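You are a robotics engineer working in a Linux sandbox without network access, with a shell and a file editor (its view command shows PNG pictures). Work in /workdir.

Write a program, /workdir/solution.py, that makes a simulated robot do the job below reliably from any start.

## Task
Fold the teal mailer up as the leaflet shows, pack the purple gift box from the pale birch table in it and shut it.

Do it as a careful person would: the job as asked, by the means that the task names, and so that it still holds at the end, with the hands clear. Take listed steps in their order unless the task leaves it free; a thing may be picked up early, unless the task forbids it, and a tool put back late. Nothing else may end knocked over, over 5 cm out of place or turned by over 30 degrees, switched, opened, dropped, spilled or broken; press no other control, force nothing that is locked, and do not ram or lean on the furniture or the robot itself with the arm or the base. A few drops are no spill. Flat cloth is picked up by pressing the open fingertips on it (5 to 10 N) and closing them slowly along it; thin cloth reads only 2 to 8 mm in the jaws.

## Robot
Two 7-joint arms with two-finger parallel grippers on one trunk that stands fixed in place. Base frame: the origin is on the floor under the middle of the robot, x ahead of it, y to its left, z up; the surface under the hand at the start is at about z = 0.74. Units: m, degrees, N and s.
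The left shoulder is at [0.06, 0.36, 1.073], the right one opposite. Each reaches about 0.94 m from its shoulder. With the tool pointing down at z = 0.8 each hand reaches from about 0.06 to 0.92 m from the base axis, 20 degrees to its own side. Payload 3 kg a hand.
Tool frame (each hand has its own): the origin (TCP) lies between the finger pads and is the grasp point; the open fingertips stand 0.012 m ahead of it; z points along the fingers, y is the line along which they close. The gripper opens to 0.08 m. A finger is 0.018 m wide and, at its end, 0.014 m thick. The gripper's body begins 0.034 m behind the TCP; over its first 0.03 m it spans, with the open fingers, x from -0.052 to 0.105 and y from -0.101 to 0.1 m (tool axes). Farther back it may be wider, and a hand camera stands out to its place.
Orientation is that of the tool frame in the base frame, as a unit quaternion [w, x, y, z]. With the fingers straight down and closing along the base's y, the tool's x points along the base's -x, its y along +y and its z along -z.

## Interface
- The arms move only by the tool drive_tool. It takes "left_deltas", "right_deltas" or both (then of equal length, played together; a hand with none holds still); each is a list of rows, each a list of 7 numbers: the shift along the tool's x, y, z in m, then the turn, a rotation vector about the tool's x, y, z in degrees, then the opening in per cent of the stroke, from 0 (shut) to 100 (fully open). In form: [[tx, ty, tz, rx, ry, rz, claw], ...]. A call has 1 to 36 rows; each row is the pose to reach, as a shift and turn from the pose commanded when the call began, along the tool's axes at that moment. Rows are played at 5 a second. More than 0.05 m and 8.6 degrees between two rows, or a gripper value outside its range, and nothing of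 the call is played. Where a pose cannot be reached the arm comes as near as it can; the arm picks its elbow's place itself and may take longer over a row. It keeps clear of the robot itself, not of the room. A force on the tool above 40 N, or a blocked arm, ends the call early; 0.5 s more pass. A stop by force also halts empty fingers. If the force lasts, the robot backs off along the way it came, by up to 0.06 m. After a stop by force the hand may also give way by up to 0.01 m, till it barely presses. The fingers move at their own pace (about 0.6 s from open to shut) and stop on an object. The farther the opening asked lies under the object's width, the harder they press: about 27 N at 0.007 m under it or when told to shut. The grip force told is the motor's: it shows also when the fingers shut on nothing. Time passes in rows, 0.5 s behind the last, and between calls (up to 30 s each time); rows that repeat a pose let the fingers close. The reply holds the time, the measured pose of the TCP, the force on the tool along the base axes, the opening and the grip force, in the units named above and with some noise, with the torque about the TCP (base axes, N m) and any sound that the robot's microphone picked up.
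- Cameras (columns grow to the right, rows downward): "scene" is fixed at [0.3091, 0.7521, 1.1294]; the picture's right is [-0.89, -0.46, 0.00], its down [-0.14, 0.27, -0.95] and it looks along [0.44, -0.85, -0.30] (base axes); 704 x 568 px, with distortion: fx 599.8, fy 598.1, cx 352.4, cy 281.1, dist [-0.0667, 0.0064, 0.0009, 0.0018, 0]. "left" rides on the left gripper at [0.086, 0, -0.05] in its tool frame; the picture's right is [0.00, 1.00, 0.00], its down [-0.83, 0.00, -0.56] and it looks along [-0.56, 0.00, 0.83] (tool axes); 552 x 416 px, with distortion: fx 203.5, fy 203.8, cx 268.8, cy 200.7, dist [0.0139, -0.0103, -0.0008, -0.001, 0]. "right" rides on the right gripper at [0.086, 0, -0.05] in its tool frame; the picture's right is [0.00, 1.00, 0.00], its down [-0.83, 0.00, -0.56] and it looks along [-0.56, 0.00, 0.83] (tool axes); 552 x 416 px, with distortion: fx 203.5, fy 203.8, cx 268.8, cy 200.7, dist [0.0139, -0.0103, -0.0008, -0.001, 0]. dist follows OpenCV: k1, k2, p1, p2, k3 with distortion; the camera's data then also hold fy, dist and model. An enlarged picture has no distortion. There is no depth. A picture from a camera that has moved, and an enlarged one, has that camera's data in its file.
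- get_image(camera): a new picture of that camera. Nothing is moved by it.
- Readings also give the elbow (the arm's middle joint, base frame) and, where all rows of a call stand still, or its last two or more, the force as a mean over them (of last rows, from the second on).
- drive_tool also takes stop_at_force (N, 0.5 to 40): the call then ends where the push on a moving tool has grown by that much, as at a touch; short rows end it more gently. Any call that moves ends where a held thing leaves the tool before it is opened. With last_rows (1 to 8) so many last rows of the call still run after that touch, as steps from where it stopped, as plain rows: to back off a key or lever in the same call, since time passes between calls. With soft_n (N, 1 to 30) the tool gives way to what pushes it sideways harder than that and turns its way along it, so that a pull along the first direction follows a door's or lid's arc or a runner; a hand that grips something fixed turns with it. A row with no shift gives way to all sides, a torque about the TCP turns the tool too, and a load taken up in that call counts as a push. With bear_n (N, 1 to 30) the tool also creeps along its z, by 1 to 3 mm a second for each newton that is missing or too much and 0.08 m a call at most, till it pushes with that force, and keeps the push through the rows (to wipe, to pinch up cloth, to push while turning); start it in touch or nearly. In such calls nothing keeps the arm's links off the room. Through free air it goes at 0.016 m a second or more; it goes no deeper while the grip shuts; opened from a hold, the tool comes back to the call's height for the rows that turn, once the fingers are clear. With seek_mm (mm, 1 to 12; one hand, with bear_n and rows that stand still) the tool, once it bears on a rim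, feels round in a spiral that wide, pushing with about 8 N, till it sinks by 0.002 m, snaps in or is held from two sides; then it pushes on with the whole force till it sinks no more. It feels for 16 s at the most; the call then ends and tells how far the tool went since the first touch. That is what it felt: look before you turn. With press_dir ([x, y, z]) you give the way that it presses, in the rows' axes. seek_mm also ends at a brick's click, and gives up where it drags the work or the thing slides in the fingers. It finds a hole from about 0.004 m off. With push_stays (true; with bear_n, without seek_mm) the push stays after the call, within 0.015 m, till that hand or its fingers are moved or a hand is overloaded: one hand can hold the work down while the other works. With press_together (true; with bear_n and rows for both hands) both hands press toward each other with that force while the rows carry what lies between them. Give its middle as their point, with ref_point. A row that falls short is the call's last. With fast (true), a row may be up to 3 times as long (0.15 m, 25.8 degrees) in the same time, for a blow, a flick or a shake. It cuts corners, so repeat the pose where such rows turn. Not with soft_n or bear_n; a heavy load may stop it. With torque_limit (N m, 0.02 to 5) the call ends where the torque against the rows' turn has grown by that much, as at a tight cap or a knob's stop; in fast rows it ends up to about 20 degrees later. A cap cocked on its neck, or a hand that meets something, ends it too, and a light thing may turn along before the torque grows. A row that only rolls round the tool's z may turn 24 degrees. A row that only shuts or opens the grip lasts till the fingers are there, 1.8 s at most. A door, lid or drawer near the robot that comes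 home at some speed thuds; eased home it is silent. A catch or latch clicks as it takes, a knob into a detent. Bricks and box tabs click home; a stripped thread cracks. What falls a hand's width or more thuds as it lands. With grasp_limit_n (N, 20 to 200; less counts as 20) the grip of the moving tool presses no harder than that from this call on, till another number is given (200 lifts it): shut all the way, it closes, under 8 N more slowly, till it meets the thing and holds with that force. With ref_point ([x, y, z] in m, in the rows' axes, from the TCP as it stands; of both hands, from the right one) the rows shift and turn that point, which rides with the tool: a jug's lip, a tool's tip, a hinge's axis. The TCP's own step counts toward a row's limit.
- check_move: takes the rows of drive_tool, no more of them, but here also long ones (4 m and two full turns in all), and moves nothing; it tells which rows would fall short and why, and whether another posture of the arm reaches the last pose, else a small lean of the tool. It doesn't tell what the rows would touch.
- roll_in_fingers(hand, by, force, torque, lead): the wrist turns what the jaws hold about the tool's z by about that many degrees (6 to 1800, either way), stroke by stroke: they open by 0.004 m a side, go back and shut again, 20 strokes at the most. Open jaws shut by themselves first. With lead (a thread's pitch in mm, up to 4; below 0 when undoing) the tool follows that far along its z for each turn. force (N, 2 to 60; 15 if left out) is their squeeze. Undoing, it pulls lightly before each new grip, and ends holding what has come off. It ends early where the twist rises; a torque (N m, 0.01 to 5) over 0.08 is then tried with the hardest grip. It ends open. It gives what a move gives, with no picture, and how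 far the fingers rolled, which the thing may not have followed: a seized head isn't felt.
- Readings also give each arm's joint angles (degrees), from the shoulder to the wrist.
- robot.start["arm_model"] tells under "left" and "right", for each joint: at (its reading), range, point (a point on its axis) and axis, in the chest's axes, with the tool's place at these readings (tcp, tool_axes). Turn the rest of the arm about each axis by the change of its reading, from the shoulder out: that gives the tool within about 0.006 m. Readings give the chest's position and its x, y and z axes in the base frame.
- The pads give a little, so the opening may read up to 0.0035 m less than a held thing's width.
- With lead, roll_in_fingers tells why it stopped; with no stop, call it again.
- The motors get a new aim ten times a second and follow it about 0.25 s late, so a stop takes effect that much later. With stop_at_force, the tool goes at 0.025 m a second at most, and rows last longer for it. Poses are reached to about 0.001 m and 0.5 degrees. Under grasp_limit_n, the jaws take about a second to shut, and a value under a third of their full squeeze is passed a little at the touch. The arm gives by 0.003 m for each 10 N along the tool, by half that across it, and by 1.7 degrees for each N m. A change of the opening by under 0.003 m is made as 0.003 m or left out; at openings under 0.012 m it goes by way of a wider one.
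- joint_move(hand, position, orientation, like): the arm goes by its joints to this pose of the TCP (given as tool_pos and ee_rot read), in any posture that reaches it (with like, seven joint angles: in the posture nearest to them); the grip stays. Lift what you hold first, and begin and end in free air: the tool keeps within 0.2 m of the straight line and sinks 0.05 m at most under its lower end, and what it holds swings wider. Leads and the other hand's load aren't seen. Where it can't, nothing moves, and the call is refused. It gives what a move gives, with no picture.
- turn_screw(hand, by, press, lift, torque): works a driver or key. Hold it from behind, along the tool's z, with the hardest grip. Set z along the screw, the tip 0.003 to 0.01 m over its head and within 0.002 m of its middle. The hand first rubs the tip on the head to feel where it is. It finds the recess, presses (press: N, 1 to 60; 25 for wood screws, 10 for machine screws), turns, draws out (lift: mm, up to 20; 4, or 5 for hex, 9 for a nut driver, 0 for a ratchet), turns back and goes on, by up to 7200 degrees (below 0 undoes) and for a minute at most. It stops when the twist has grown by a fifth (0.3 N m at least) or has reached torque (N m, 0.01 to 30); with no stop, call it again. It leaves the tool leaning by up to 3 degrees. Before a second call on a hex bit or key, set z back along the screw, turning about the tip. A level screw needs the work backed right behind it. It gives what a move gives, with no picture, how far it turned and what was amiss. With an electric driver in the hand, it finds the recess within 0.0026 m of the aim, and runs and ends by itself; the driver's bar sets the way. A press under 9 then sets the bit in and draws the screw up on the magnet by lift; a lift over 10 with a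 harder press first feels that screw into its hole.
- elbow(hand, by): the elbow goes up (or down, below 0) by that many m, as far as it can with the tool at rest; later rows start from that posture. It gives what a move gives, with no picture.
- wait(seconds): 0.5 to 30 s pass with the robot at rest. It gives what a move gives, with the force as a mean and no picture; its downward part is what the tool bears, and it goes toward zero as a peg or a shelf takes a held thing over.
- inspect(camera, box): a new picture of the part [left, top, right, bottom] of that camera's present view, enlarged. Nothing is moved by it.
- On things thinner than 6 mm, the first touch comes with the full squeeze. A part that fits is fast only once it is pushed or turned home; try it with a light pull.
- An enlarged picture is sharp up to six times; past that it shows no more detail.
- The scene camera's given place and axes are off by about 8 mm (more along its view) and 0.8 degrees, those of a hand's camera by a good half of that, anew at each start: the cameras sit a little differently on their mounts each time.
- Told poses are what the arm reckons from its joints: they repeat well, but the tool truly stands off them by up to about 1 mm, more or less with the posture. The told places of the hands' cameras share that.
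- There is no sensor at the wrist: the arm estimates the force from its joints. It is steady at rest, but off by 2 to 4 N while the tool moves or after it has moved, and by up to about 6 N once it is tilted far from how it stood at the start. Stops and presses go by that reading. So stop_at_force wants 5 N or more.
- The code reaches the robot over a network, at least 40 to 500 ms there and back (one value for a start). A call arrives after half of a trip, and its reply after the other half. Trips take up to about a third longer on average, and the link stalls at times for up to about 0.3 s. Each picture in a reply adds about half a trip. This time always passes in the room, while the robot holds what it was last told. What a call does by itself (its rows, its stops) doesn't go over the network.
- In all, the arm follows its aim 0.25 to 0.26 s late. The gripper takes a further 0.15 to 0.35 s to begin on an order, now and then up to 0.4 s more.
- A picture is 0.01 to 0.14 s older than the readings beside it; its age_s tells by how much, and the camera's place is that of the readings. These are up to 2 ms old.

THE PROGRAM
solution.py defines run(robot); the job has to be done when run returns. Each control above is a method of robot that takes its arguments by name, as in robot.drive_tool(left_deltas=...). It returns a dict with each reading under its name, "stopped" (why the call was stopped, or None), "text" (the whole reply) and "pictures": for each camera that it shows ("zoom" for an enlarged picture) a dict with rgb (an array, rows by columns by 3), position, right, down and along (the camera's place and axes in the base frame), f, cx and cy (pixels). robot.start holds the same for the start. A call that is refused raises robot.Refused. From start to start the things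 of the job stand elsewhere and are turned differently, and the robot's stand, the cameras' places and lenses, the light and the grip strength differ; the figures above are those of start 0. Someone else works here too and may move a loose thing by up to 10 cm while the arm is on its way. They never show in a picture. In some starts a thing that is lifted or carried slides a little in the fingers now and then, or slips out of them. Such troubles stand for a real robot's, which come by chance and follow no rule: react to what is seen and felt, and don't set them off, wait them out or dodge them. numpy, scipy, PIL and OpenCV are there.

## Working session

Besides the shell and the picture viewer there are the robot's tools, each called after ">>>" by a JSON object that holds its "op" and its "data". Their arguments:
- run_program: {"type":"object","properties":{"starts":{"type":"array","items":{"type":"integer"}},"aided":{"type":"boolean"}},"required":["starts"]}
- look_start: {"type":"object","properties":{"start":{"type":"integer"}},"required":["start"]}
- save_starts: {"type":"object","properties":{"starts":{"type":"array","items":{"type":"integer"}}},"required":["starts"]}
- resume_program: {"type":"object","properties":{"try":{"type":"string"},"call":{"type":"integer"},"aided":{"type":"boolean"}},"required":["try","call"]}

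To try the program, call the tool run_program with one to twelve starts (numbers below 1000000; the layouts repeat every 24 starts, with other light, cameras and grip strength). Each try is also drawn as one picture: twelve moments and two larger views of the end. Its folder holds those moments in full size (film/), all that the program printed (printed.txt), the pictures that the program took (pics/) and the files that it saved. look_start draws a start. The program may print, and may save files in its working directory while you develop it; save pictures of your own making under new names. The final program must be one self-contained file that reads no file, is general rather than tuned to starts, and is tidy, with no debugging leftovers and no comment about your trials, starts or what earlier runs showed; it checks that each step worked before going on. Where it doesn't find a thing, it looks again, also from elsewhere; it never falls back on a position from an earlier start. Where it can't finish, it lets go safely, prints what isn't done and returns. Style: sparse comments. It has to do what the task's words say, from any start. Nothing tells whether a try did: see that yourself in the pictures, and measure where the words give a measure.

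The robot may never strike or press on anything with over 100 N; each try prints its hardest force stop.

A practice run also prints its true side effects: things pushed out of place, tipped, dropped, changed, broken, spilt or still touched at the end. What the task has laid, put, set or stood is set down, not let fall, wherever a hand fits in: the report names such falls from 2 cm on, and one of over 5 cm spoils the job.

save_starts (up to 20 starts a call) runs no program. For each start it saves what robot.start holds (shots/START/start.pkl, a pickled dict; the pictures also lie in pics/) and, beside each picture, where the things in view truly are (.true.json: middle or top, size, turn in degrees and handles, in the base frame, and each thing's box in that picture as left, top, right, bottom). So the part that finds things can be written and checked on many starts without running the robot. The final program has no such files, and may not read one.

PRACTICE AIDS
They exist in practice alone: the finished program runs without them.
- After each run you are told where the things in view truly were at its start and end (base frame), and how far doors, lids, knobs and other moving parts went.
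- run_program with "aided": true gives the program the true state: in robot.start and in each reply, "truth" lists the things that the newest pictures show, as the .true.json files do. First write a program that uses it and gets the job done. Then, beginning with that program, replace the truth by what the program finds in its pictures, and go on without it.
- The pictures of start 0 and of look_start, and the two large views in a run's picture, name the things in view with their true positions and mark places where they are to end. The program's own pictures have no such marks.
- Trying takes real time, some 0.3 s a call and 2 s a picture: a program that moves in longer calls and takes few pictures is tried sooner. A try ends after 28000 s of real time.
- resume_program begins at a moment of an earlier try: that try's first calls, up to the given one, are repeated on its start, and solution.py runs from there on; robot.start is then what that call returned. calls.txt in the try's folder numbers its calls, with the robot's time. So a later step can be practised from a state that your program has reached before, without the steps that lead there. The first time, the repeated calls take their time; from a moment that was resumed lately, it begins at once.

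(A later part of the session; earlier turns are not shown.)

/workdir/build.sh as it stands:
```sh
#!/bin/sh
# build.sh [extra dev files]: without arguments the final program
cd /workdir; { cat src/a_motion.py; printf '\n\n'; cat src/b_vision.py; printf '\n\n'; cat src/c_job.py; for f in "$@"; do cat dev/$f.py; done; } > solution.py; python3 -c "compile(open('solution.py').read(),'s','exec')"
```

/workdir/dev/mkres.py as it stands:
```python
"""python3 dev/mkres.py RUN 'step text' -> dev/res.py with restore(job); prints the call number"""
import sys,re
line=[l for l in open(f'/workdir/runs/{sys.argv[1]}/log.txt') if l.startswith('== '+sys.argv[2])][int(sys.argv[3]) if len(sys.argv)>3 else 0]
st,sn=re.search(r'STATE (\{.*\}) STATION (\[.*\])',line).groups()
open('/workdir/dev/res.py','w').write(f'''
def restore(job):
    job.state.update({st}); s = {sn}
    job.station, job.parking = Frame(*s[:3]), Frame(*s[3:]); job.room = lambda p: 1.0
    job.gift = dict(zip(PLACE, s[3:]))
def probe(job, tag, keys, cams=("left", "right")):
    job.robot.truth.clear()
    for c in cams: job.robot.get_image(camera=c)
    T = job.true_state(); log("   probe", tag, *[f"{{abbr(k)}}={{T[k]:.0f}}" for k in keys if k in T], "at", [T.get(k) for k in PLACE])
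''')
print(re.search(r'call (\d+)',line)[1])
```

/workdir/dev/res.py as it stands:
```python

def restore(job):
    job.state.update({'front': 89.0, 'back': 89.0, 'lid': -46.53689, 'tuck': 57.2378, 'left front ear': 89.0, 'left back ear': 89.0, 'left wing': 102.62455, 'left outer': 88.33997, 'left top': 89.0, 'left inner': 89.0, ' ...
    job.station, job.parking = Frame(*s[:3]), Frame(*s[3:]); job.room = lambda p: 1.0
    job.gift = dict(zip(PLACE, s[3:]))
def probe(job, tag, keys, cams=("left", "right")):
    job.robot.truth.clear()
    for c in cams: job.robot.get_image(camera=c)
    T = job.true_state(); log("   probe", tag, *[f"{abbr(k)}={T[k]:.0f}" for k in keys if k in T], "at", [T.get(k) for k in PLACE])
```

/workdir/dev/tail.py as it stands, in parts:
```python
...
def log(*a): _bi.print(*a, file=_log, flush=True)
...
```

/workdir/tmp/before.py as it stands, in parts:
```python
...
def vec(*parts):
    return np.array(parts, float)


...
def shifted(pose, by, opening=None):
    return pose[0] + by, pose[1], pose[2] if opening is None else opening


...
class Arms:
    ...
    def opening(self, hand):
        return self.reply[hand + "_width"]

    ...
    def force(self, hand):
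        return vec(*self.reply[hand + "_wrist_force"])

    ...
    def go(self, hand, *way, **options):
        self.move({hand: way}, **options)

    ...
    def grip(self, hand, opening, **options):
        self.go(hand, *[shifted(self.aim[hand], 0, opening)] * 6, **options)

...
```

```bash
cd /workdir && python3 dev/mkres.py 087_start24 "move the mailer" 1; sed -n '122,130p' runs/087_start24/calls.txt; cat > dev/x.py <<'EOF'
def main(job):
    restore(job)
    A = job.arms
    A.aim["left"] = A.commanded["left"] = shifted(A.aim["left"], 0, 0.0)
    def pr(tag):
        job.robot.truth.clear(); job.robot.get_image(camera="left"); job.robot.get_image(camera="right"); T = job.robot.truth
        log("   probe", tag, T["teal mailer"]["centre"], T.get("front wall", {}).get("now"), T.get("front wall", {}).get("centre"))
    pr("shut")
    A.grip("left", 0.036); pr("open")
    A.go("left", shifted(A.aim["left"], Z * 0.035), step=0.01); pr("up")
EOF
./build.sh tail res x
```

```text
124
122 325.2 s inspect
123 325.6 s inspect
124 327.8 s inspect
125 332.3 s drive_tool
126 334.6 s drive_tool
127 336.4 s drive_tool
128 338.7 s drive_tool
129 342.5 s drive_tool
130 342.8 s inspect
```

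>>> {"op": "resume_program", "data": {"try": "087_start24", "call": 127, "aided": true}}

```text
start 24: the program ran to its end; ended at 345 s after 11 calls; force stops 0; side effects: po box front is still touched; picture: runs/088_start24/film.png
truly, at the start (base frame, m): teal mailer middle [0.604, 0.042, 0.741], turned -89.0 degrees; gift box middle [0.67, -0.192, 0.75], turned -89.0 degrees; teal mailer inside top [0.608, 0.042, 0.742], turned -89.0 degrees; gift box middle [0.69, -0.28, 0.75], turned 3.0 degrees; teal mailer left inner wall middle [0.602, 0.198, 0.741], turned to 0.0 degrees (shut 90.0, open 0.0); teal mailer left wall top middle [0.602, 0.174, 0.741], turned to 0.0 degrees (shut 90.0, open 0.0); teal mailer left front ear middle [0.531, 0.146, 0.741], turned to -0.0 degrees (shut 90.0, open 0.0); teal mailer right inner wall middle [0.605, -0.114, 0.741], turned to 0.0 degrees (shut 90.0, open 0.0); teal mailer left outer wall middle [0.603, 0.15, 0.741], turned to -0.0 degrees (shut 90.0, open 0.0); teal mailer right wall top middle [0.605, -0.091, 0.741], turned to 0.0 degrees (shut 90.0, open 0.0); teal mailer right outer wall middle [0.605, -0.066, 0.741], turned to -0.0 degrees (shut 90.0, open 0.0); teal mailer right back ear middle [0.676, -0.063, 0.741], turned to 0.0 degrees (shut 90.0, open 0.0); teal mailer right front ear middle [0.533, -0.064, 0.741], turned to -0.0 degrees (shut 90.0, open 0.0); teal mailer left back ear middle [0.674, 0.147, 0.741], turned to 0.0 degrees (shut 90.0, open 0.0); gift box middle [0.69, 0.4, 0.75], turned 5.0 degrees; teal mailer front wall middle [0.531, 0.041, 0.741], turned to 0.0 degrees (shut 90.0, open 0.0)
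truly, at the end (base frame, m): teal mailer middle [0.518, -0.001, 0.758], turned -97.0 degrees; gift box middle [0.554, -0.38, 0.75], turned -87.0 degrees; teal mailer inside top [0.522, -0.001, 0.758], turned -97.0 degrees; teal mailer front wall middle [0.473, 0.005, 0.797], turned to 78.1 degrees (shut 90.0, open 0.0); teal mailer right front ear middle [0.483, -0.084, 0.793], turned to 81.4 degrees (shut 90.0, open 0.0); teal mailer right outer wall middle [0.504, -0.108, 0.758], turned to 0.4 degrees (shut 90.0, open 0.0); teal mailer left front ear middle [0.505, 0.087, 0.793], turned to 84.1 degrees (shut 90.0, open 0.0); teal mailer right back ear middle [0.551, -0.09, 0.77], turned to 86.5 degrees (shut 90.0, open 0.0); teal mailer right wall top middle [0.502, -0.132, 0.759], turned to -0.2 degrees (shut 90.0, open 0.0); teal mailer back wall middle [0.579, -0.009, 0.758], turned to 70.3 degrees (shut 90.0, open 0.0); teal mailer right inner wall middle [0.499, -0.156, 0.759], turned to 0.1 degrees (shut 90.0, open 0.0); teal mailer left outer wall middle [0.531, 0.106, 0.758], turned to 0.5 degrees (shut 90.0, open 0.0); teal mailer left back ear middle [0.572, 0.079, 0.77], turned to 84.1 degrees (shut 90.0, open 0.0); teal mailer lid middle [0.637, -0.016, 0.798], turned to -22.4 degrees (shut 90.0, open 0.0); teal mailer right lid wing middle [0.628, -0.108, 0.799], turned to 0.0 degrees (shut 90.0, open 0.0); teal mailer left inner wall middle [0.537, 0.154, 0.759], turned to 0.2 degrees (shut 90.0, open 0.0)
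truly, parts that move: teal mailer left inner wall turns from 90 (shut) to 0 (open) degrees: 0 at the start, 0 to 0.2 on the way, 0.2 at the end; teal mailer left wall top turns from 90 (shut) to 0 (open) degrees: 0 at the start, -0.2 to 0.1 on the way, -0.1 at the end; teal mailer left front ear turns from 90 (shut) to 0 (open) degrees: -0 at the start, -6.6 to 142.8 on the way, 84.1 at the end; teal mailer right inner wall turns from 90 (shut) to 0 (open) degrees: 0 at the start, 0 to 0.2 on the way, 0.1 at the end; teal mailer left outer wall turns from 90 (shut) to 0 (open) degrees: -0 at the start, -0 to 0.5 on the way, 0.5 at the end; teal mailer right wall top turns from 90 (shut) to 0 (open) degrees: 0 at the start, -0.2 to 0 on the way, -0.2 at the end; teal mailer right outer wall turns from 90 (shut) to 0 (open) degrees: -0 at the start, -0 to 0.4 on the way, 0.4 at the end; teal mailer right back ear turns from 90 (shut) to 0 (open) degrees: 0 at the start, 0 to 146.6 on the way, 86.5 at the end
Done 8 343.7
```

```bash
cd /workdir && cut -c1-200 runs/088*/log.txt; python3 -c "
import cv2,glob,numpy as np
fs=sorted(glob.glob('runs/088_start24/pics/*left.png'))[-3:]
cv2.imwrite('tmp/m.png',np.hstack([cv2.resize(cv2.imread(f)[150:416,100:452],(440,332)) for f in fs]))"
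```

```text
   probe shut [0.509, 0.0, 0.742] 91.7 [0.458, 0.006, 0.762]
#3 t=341.5 drive n=6 l p=[ 0.4545 -0.0237  0.7682] F=[-1.3, -1.0, 2.8] w=0.0354 g=0.1 q=[-21  67  65 119 -79  59  -7] 
   probe open [0.524, -0.002, 0.741] 92.0 [0.474, 0.004, 0.763]
#6 t=343.7 drive n=4 l p=[ 0.4542 -0.0231  0.8026] F=[-0.1, -0.7, 0.6] w=0.0356 g=0.1 q=[-23  65  69 120 -76  61  -8] 
   probe up [0.518, -0.001, 0.758] 78.1 [0.473, 0.005, 0.797]
```

View /workdir/tmp/m.png

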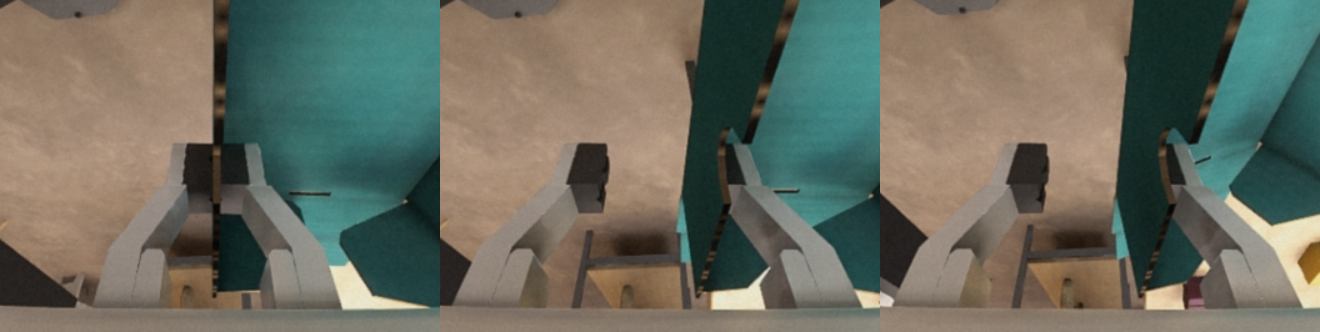

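```bash
cd /workdir && cat > dev/x.py <<'EOF'
def main(job):
    restore(job)
    A = job.arms
    A.aim["left"] = A.commanded["left"] = shifted(A.aim["left"], 0, 0.0)
    def pr(tag):
        job.robot.truth.clear(); job.robot.get_image(camera="left"); T = job.robot.truth
        log("   probe", tag, T["teal mailer"]["centre"], T.get("front wall", {}).get("now"), T.get("front wall", {}).get("centre"))
    A.grip("left", 0.036); pr("open")
    p = A.aim["left"]
    for depth in (0.003, 0.006, 0.010):
        A.go("left", *[shifted(p, -Z * depth)] * 3, step=0.002); pr(f"down {depth}")
        A.go("left", shifted(p, Z * 0.012), step=0.005); pr("up")
EOF
./build.sh tail res x
```

```text
(no output)
```

>>> {"op": "resume_program", "data": {"try": "087_start24", "call": 127, "aided": true}}

```text
start 24: the program ran to its end; ended at 356 s after 17 calls; force stops 0; side effects: none; picture: runs/089_start24/film.png
truly, at the start (base frame, m): teal mailer middle [0.604, 0.042, 0.741], turned -89.0 degrees; gift box middle [0.67, -0.192, 0.75], turned -89.0 degrees; teal mailer inside top [0.608, 0.042, 0.742], turned -89.0 degrees; gift box middle [0.69, -0.28, 0.75], turned 3.0 degrees; teal mailer left inner wall middle [0.602, 0.198, 0.741], turned to 0.0 degrees (shut 90.0, open 0.0); teal mailer left wall top middle [0.602, 0.174, 0.741], turned to 0.0 degrees (shut 90.0, open 0.0); teal mailer left front ear middle [0.531, 0.146, 0.741], turned to -0.0 degrees (shut 90.0, open 0.0); teal mailer right inner wall middle [0.605, -0.114, 0.741], turned to 0.0 degrees (shut 90.0, open 0.0); teal mailer left outer wall middle [0.603, 0.15, 0.741], turned to -0.0 degrees (shut 90.0, open 0.0); teal mailer right wall top middle [0.605, -0.091,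 0.741], turned to 0.0 degrees (shut 90.0, open 0.0); teal mailer right outer wall middle [0.605, -0.066, 0.741], turned to -0.0 degrees (shut 90.0, open 0.0); teal mailer right back ear middle [0.676, -0.063, 0.741], turned to 0.0 degrees (shut 90.0, open 0.0); teal mailer right front ear middle [0.533, -0.064, 0.741], turned to -0.0 degrees (shut 90.0, open 0.0); teal mailer left back ear middle [0.674, 0.147, 0.741], turned to 0.0 degrees (shut 90.0, open 0.0); gift box middle [0.69, 0.4, 0.75], turned 5.0 degrees; teal mailer front wall middle [0.531, 0.041, 0.741], turned to 0.0 degrees (shut 90.0, open 0.0)
truly, at the end (base frame, m): teal mailer middle [0.525, -0.002, 0.741], turned -97.0 degrees; gift box middle [0.554, -0.38, 0.75], turned -87.0 degrees; teal mailer inside top [0.529, -0.003, 0.742], turned -97.0 degrees; teal mailer front wall middle [0.472, 0.004, 0.763], turned to 83.3 degrees (shut 90.0, open 0.0); teal mailer right front ear middle [0.483, -0.084, 0.764], turned to 81.4 degrees (shut 90.0, open 0.0); teal mailer right outer wall middle [0.512, -0.11, 0.741], turned to 0.0 degrees (shut 90.0, open 0.0); teal mailer right back ear middle [0.553, -0.091, 0.768], turned to 86.5 degrees (shut 90.0, open 0.0); teal mailer left front ear middle [0.504, 0.087, 0.764], turned to 84.0 degrees (shut 90.0, open 0.0); teal mailer right wall top middle [0.509, -0.134, 0.741], turned to -0.2 degrees (shut 90.0, open 0.0); teal mailer back wall middle [0.584, -0.01, 0.762], turned to 69.1 degrees (shut 90.0, open 0.0); teal mailer right inner wall middle [0.506, -0.157, 0.741], turned to 0.1 degrees (shut 90.0, open 0.0); teal mailer left back ear middle [0.574, 0.078, 0.768], turned to 84.0 degrees (shut 90.0, open 0.0); teal mailer left outer wall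 middle [0.539, 0.105, 0.741], turned to 0.3 degrees (shut 90.0, open 0.0); teal mailer lid middle [0.626, -0.015, 0.818], turned to -22.7 degrees (shut 90.0, open 0.0); teal mailer left wall top middle [0.542, 0.129, 0.741], turned to -0.1 degrees (shut 90.0, open 0.0); teal mailer right lid wing middle [0.616, -0.108, 0.82], turned to 0.0 degrees (shut 90.0, open 0.0)
truly, parts that move: teal mailer left inner wall turns from 90 (shut) to 0 (open) degrees: 0 at the start, 0 to 0 on the way, 0 at the end; teal mailer left wall top turns from 90 (shut) to 0 (open) degrees: 0 at the start, -0.1 to 0 on the way, -0.1 at the end; teal mailer left front ear turns from 90 (shut) to 0 (open) degrees: -0 at the start, -0 to 84.1 on the way, 84 at the end; teal mailer right inner wall turns from 90 (shut) to 0 (open) degrees: 0 at the start, 0 to 0.1 on the way, 0.1 at the end; teal mailer left outer wall turns from 90 (shut) to 0 (open) degrees: -0 at the start, -0 to 0.5 on the way, 0.3 at the end; teal mailer right wall top turns from 90 (shut) to 0 (open) degrees: 0 at the start, -0.2 to 0 on the way, -0.2 at the end; teal mailer right outer wall turns from 90 (shut) to 0 (open) degrees: -0 at the start, -0 to 0.1 on the way, 0 at the end; teal mailer right back ear turns from 90 (shut) to 0 (open) degrees: 0 at the start, 0 to 86.5 on the way, 86.5 at the end
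Done 14 355.3
```

```bash
cd /workdir && cut -c1-120 runs/089*/log.txt
```

```text
#1 t=340.7 drive n=6 l p=[ 0.4544 -0.0237  0.7682] F=[-1.5, -1.0, 2.3] w=0.0354 g=0.1 q=[-21  67  65 119 -79  59  -7] 
   probe open [0.524, -0.002, 0.741] 92.0 [0.474, 0.004, 0.763]
#3 t=342.6 drive n=4 l p=[ 0.4546 -0.0238  0.7681] F=[-2.9, 2.1, 10.4] w=0.0352 g=0.1 q=[-21  67  65 119 -80  58  -7] 
   probe down 0.003 [0.524, -0.002, 0.741] 92.1 [0.474, 0.004, 0.763]
#5 t=344.3 drive n=3 l p=[ 0.455  -0.0233  0.779 ] F=[0.2, -0.3, -0.3] w=0.0356 g=0.1 q=[-22  67  67 119 -79  60  -8] 
   probe up [0.525, -0.002, 0.746] 84.6 [0.475, 0.004, 0.773]
#7 t=347.6 drive n=11 l p=[ 0.4549 -0.0236  0.7674] F=[-2.8, 3.4, 17.1] w=0.0352 g=0.0 q=[-21  67  65 119 -81  58  -6] 
   probe down 0.006 [0.526, -0.002, 0.743] 92.1 [0.475, 0.004, 0.762]
#9 t=349.5 drive n=4 l p=[ 0.4552 -0.0236  0.7797] F=[-0.1, 0.1, -0.6] w=0.0356 g=0.1 q=[-22  66  66 119 -78  59  -8] 
   probe up [0.525, -0.002, 0.747] 84.0 [0.475, 0.004, 0.774]
#11 t=353.2 drive n=13 l p=[ 0.4548 -0.0233  0.757 ] F=[-0.4, -0.7, 0.4] w=0.0356 g=0.0 q=[-20  68  64 118 -81  58  -7] 
   probe down 0.01 [0.525, -0.002, 0.741] 83.3 [0.472, 0.004, 0.763]
#13 t=355.3 drive n=5 l p=[ 0.4551 -0.0235  0.7792] F=[-0.2, -0.2, 0.2] w=0.0356 g=0.1 q=[-22  66  66 119 -78  59  -8] 
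   probe up [0.525, -0.002, 0.741] 83.3 [0.472, 0.004, 0.763]
```

```bash
cd /workdir && for f in runs/087_start24/log.txt runs/087_start2[67]/log.txt; do grep -A4 "== move the mailer" $f | grep -v "==" | grep -v "^--" | cut -d' ' -f5-14 | sed 's/ g=.*//' | paste - - - - | sed 's/p=\[ *[0-9.]* *-*[0-9.]* *//g; s/l //g'; done; cat > dev/x.py <<'EOF'
def main(job):
    restore(job)
    A = job.arms; rng = np.random.default_rng(1)
    A.aim["left"] = A.commanded["left"] = shifted(A.aim["left"], 0, 0.036)
    home = A.aim["left"]; count = {}
    for n in range(160):
        mode = n % 2
        p = shifted(home, vec(rng.uniform(-0.002, 0.002), rng.uniform(-0.003, 0.003), rng.uniform(0, 0.005)))
        try:
            A.go("left", p); A.grip("left", 0, grasp_limit_n=20 if mode else 200); w, g = A.opening("left"), A.reply["left_finger_force"]
            A.go("left", shifted(p, Z * 0.002, 0), shifted(p, 0, 0), carrying=True)
            A.grip("left", 0.036, grasp_limit_n=200); f0 = A.force("left")[2]
            A.go("left", *[shifted(p, -Z * 0.004)] * 2); f = A.force("left")[2] - f0
            if f > 4:
                A.go("left", *[shifted(p, -Z * 0.012)] * 3, step=0.002); log("   probe CAUGHT", n, mode, w, g, f, "after wipe", A.force("left")[2])
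            count.setdefault(mode, []).append((w, g, f > 4))
        except Setback as s: log("   probe setback", n, s)
    for m in count: log("   probe", m, np.mean(count[m], 0), np.min(count[m], 0))
EOF
./build.sh tail res x
```

```text
0.7672] F=[0.0, -0.9, 0.2] w=0.0356	0.7674] F=[0.1, -0.7, 0.2]	0.7674] F=[0.4, 0.4, 2.3] w=0.002	0.7674] F=[0.1, 0.2, 0.3] w=0.0359
0.7671] F=[-0.4, 0.6, 1.5] w=0.0365	0.7682] F=[-0.5, 0.7, 3.8]	0.7676] F=[-1.3, -0.3, 2.2] w=0.0015	0.7681] F=[-1.8, -0.7, 2.9] w=0.0354
0.7673] F=[-0.1, -0.1, 0.7] w=0.0358	0.7673] F=[0.0, -0.1, 0.6] w=0.0019	0.7675] F=[0.3, 0.6,	0.7675] F=[0.1, -0.1, 0.2] w=0.0358
0.7672] F=[1.0, -0.2, 0.4] w=0.0362	0.7671] F=[1.0, -0.4, 0.5] w=0.0019	0.7671] F=[1.1, -0.1, 1.5] w=0.0019	0.7671] F=[1.2, 0.0, 1.4] w=0.0358
0.7668] F=[0.0, -0.1, 1.3] w=0.0362	0.7671] F=[0.4, -0.2, 1.4] w=0.0019	0.7672] F=[0.6, 0.8, 0.4] w=0.0019	0.7672] F=[0.4, 0.9, 0.3] w=0.0358
0.7671] F=[-0.4, -0.7, -0.2] w=0.0365	0.7674] F=[0.0, -0.8, 0.0] w=0.0019	0.7673] F=[0.1, 0.6, -0.7] w=0.0019	0.7674] F=[0.3, 0.6, -0.8] w=0.0358
0.7669] F=[-0.5, -1.2, 2.4]	0.7669] F=[-0.5, -1.2, 2.4]	0.767 ] F=[-0.2, -1.7, 2.2]	0.767 ] F=[-0.5,
0.7669] F=[-1.3, -2.7, -0.7] w=0.0365	0.767 ] F=[-1.2, -2.6,	0.7673] F=[-1.4, -3.8, 1.0] w=0.0019	0.7673] F=[-1.1, -4.1, -0.2] w=0.0357
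0.7668] F=[-1.4, -1.5, -0.1] w=0.0365	0.7671] F=[-1.5, -1.7, 0.1] w=0.0019	0.767 ] F=[-2.1, -0.3, 0.6]	0.767 ] F=[-1.9, -0.2, 0.3]
0.7664] F=[-2.8, -2.5, -0.2] w=0.0365	0.7665] F=[-2.7, -2.7, -0.1] w=0.0019	0.7667] F=[-2.6, -3.0, 2.8] w=0.0019	0.7667] F=[-2.5, -3.1, 2.6] w=0.0357
```

>>> {"op": "resume_program", "data": {"try": "087_start24", "call": 125, "aided": true}}

```text
start 24: the program ran to its end; ended at 1720 s after 820 calls; force stops 0; side effects: none; picture: runs/090_start24/film.png
truly, at the start (base frame, m): teal mailer middle [0.604, 0.042, 0.741], turned -89.0 degrees; gift box middle [0.67, -0.192, 0.75], turned -89.0 degrees; teal mailer inside top [0.608, 0.042, 0.742], turned -89.0 degrees; gift box middle [0.69, -0.28, 0.75], turned 3.0 degrees; teal mailer left inner wall middle [0.602, 0.198, 0.741], turned to 0.0 degrees (shut 90.0, open 0.0); teal mailer left wall top middle [0.602, 0.174, 0.741], turned to 0.0 degrees (shut 90.0, open 0.0); teal mailer left front ear middle [0.531, 0.146, 0.741], turned to -0.0 degrees (shut 90.0, open 0.0); teal mailer right inner wall middle [0.605, -0.114, 0.741], turned to 0.0 degrees (shut 90.0, open 0.0); teal mailer left outer wall middle [0.603, 0.15, 0.741], turned to -0.0 degrees (shut 90.0, open 0.0); teal mailer right wall top middle [0.605, -0.091, 0.741], turned to 0.0 degrees (shut 90.0, open 0.0); teal mailer right outer wall middle [0.605, -0.066, 0.741], turned to -0.0 degrees (shut 90.0, open 0.0); teal mailer right back ear middle [0.676, -0.063, 0.741], turned to 0.0 degrees (shut 90.0, open 0.0); teal mailer right front ear middle [0.533, -0.064, 0.741], turned to -0.0 degrees (shut 90.0, open 0.0); teal mailer left back ear middle [0.674, 0.147, 0.741], turned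 to 0.0 degrees (shut 90.0, open 0.0); gift box middle [0.69, 0.4, 0.75], turned 5.0 degrees; teal mailer front wall middle [0.531, 0.041, 0.741], turned to 0.0 degrees (shut 90.0, open 0.0)
truly, at the end (base frame, m): teal mailer middle [0.536, -0.022, 0.741], turned -90.0 degrees; gift box middle [0.554, -0.38, 0.75], turned -87.0 degrees; teal mailer inside top [0.54, -0.022, 0.742], turned -90.0 degrees; teal mailer front wall middle [0.483, -0.022, 0.763], turned to 83.3 degrees (shut 90.0, open 0.0); teal mailer right front ear middle [0.504, -0.109, 0.764], turned to 80.9 degrees (shut 90.0, open 0.0); teal mailer left front ear middle [0.504, 0.063, 0.764], turned to 83.7 degrees (shut 90.0, open 0.0); teal mailer back wall middle [0.596, -0.022, 0.761], turned to 65.8 degrees (shut 90.0, open 0.0); teal mailer right outer wall middle [0.536, -0.13, 0.741], turned to 0.1 degrees (shut 90.0, open 0.0); teal mailer right back ear middle [0.576, -0.107, 0.768], turned to 85.8 degrees (shut 90.0, open 0.0); teal mailer left outer wall middle [0.536, 0.086, 0.741], turned to 0.3 degrees (shut 90.0, open 0.0); teal mailer left back ear middle [0.576, 0.064, 0.768], turned to 83.3 degrees (shut 90.0, open 0.0); teal mailer right wall top middle [0.536, -0.155, 0.741], turned to -0.1 degrees (shut 90.0, open 0.0); teal mailer left wall top middle [0.536, 0.11, 0.741], turned to -0.1 degrees (shut 90.0, open 0.0); teal mailer right inner wall middle [0.536, -0.178, 0.741], turned to 0.1 degrees (shut 90.0, open 0.0); teal mailer lid middle [0.643, -0.022, 0.814], turned to -24.6 degrees (shut 90.0, open 0.0); teal mailer left inner wall middle [0.536, 0.134, 0.741], turned to 0.1 degrees (shut 90.0, open 0.0)
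truly, parts that move: teal mailer left inner wall turns from 90 (shut) to 0 (open) degrees: 0 at the start, 0 to 0.2 on the way, 0.1 at the end; teal mailer left wall top turns from 90 (shut) to 0 (open) degrees: 0 at the start, -0.2 to 0.1 on the way, -0.1 at the end; teal mailer left front ear turns from 90 (shut) to 0 (open) degrees: -0 at the start, -6.6 to 142.8 on the way, 83.7 at the end; teal mailer right inner wall turns from 90 (shut) to 0 (open) degrees: 0 at the start, 0 to 0.2 on the way, 0.1 at the end; teal mailer left outer wall turns from 90 (shut) to 0 (open) degrees: -0 at the start, -0 to 0.6 on the way, 0.3 at the end; teal mailer right wall top turns from 90 (shut) to 0 (open) degrees: 0 at the start, -0.2 to 0 on the way, -0.1 at the end; teal mailer right outer wall turns from 90 (shut) to 0 (open) degrees: -0 at the start, -0 to 0.3 on the way, 0.1 at the end; teal mailer right back ear turns from 90 (shut) to 0 (open) degrees: 0 at the start, 0 to 146.6 on the way, 85.8 at the end
Done 817 1719.6
```

```bash
cd /workdir && grep probe runs/090*/log.txt | cut -c1-160
```

```text
   probe CAUGHT 0 0 0.0015 28.2 8.2 after wipe 27.9
   probe CAUGHT 4 0 0.0018 28.1 7.800000000000001 after wipe 24.9
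   probe CAUGHT 32 0 0.0015 28.3 7.0 after wipe 1.9
   probe CAUGHT 60 0 0.0015 28.6 9.1 after wipe 1.1
   probe CAUGHT 76 0 0.0018 28.1 8.700000000000001 after wipe 23.5
   probe CAUGHT 80 0 0.0015 28.2 6.1 after wipe 1.5
   probe CAUGHT 84 0 0.0018 27.8 9.0 after wipe 26.8
   probe CAUGHT 86 0 0.0018 28.5 8.700000000000001 after wipe 25.9
   probe CAUGHT 88 0 0.0018 28.2 8.1 after wipe 28.5
   probe CAUGHT 93 1 0.0015 16.9 6.7 after wipe 22.8
   probe CAUGHT 94 0 0.0015 27.8 9.1 after wipe 0.0
   probe CAUGHT 104 0 0.0018 27.9 9.799999999999999 after wipe 29.1
   probe CAUGHT 109 1 0.0018 16.8 6.6 after wipe 1.2
   probe CAUGHT 128 0 0.0015 28.6 8.0 after wipe 0.7
   probe CAUGHT 143 1 0.0018 16.9 8.899999999999999 after wipe 0.6
   probe CAUGHT 146 0 0.0018 27.9 6.6000000000000005 after wipe 0.7
   probe CAUGHT 152 0 0.0018 28.0 7.4 after wipe 30.8
   probe 0 [ 0.0019 28.0525  0.175 ] [ 0.0015 27.2     0.    ]
   probe 1 [ 0.0019 16.9175  0.0375] [ 0.0015 16.2     0.    ]
```

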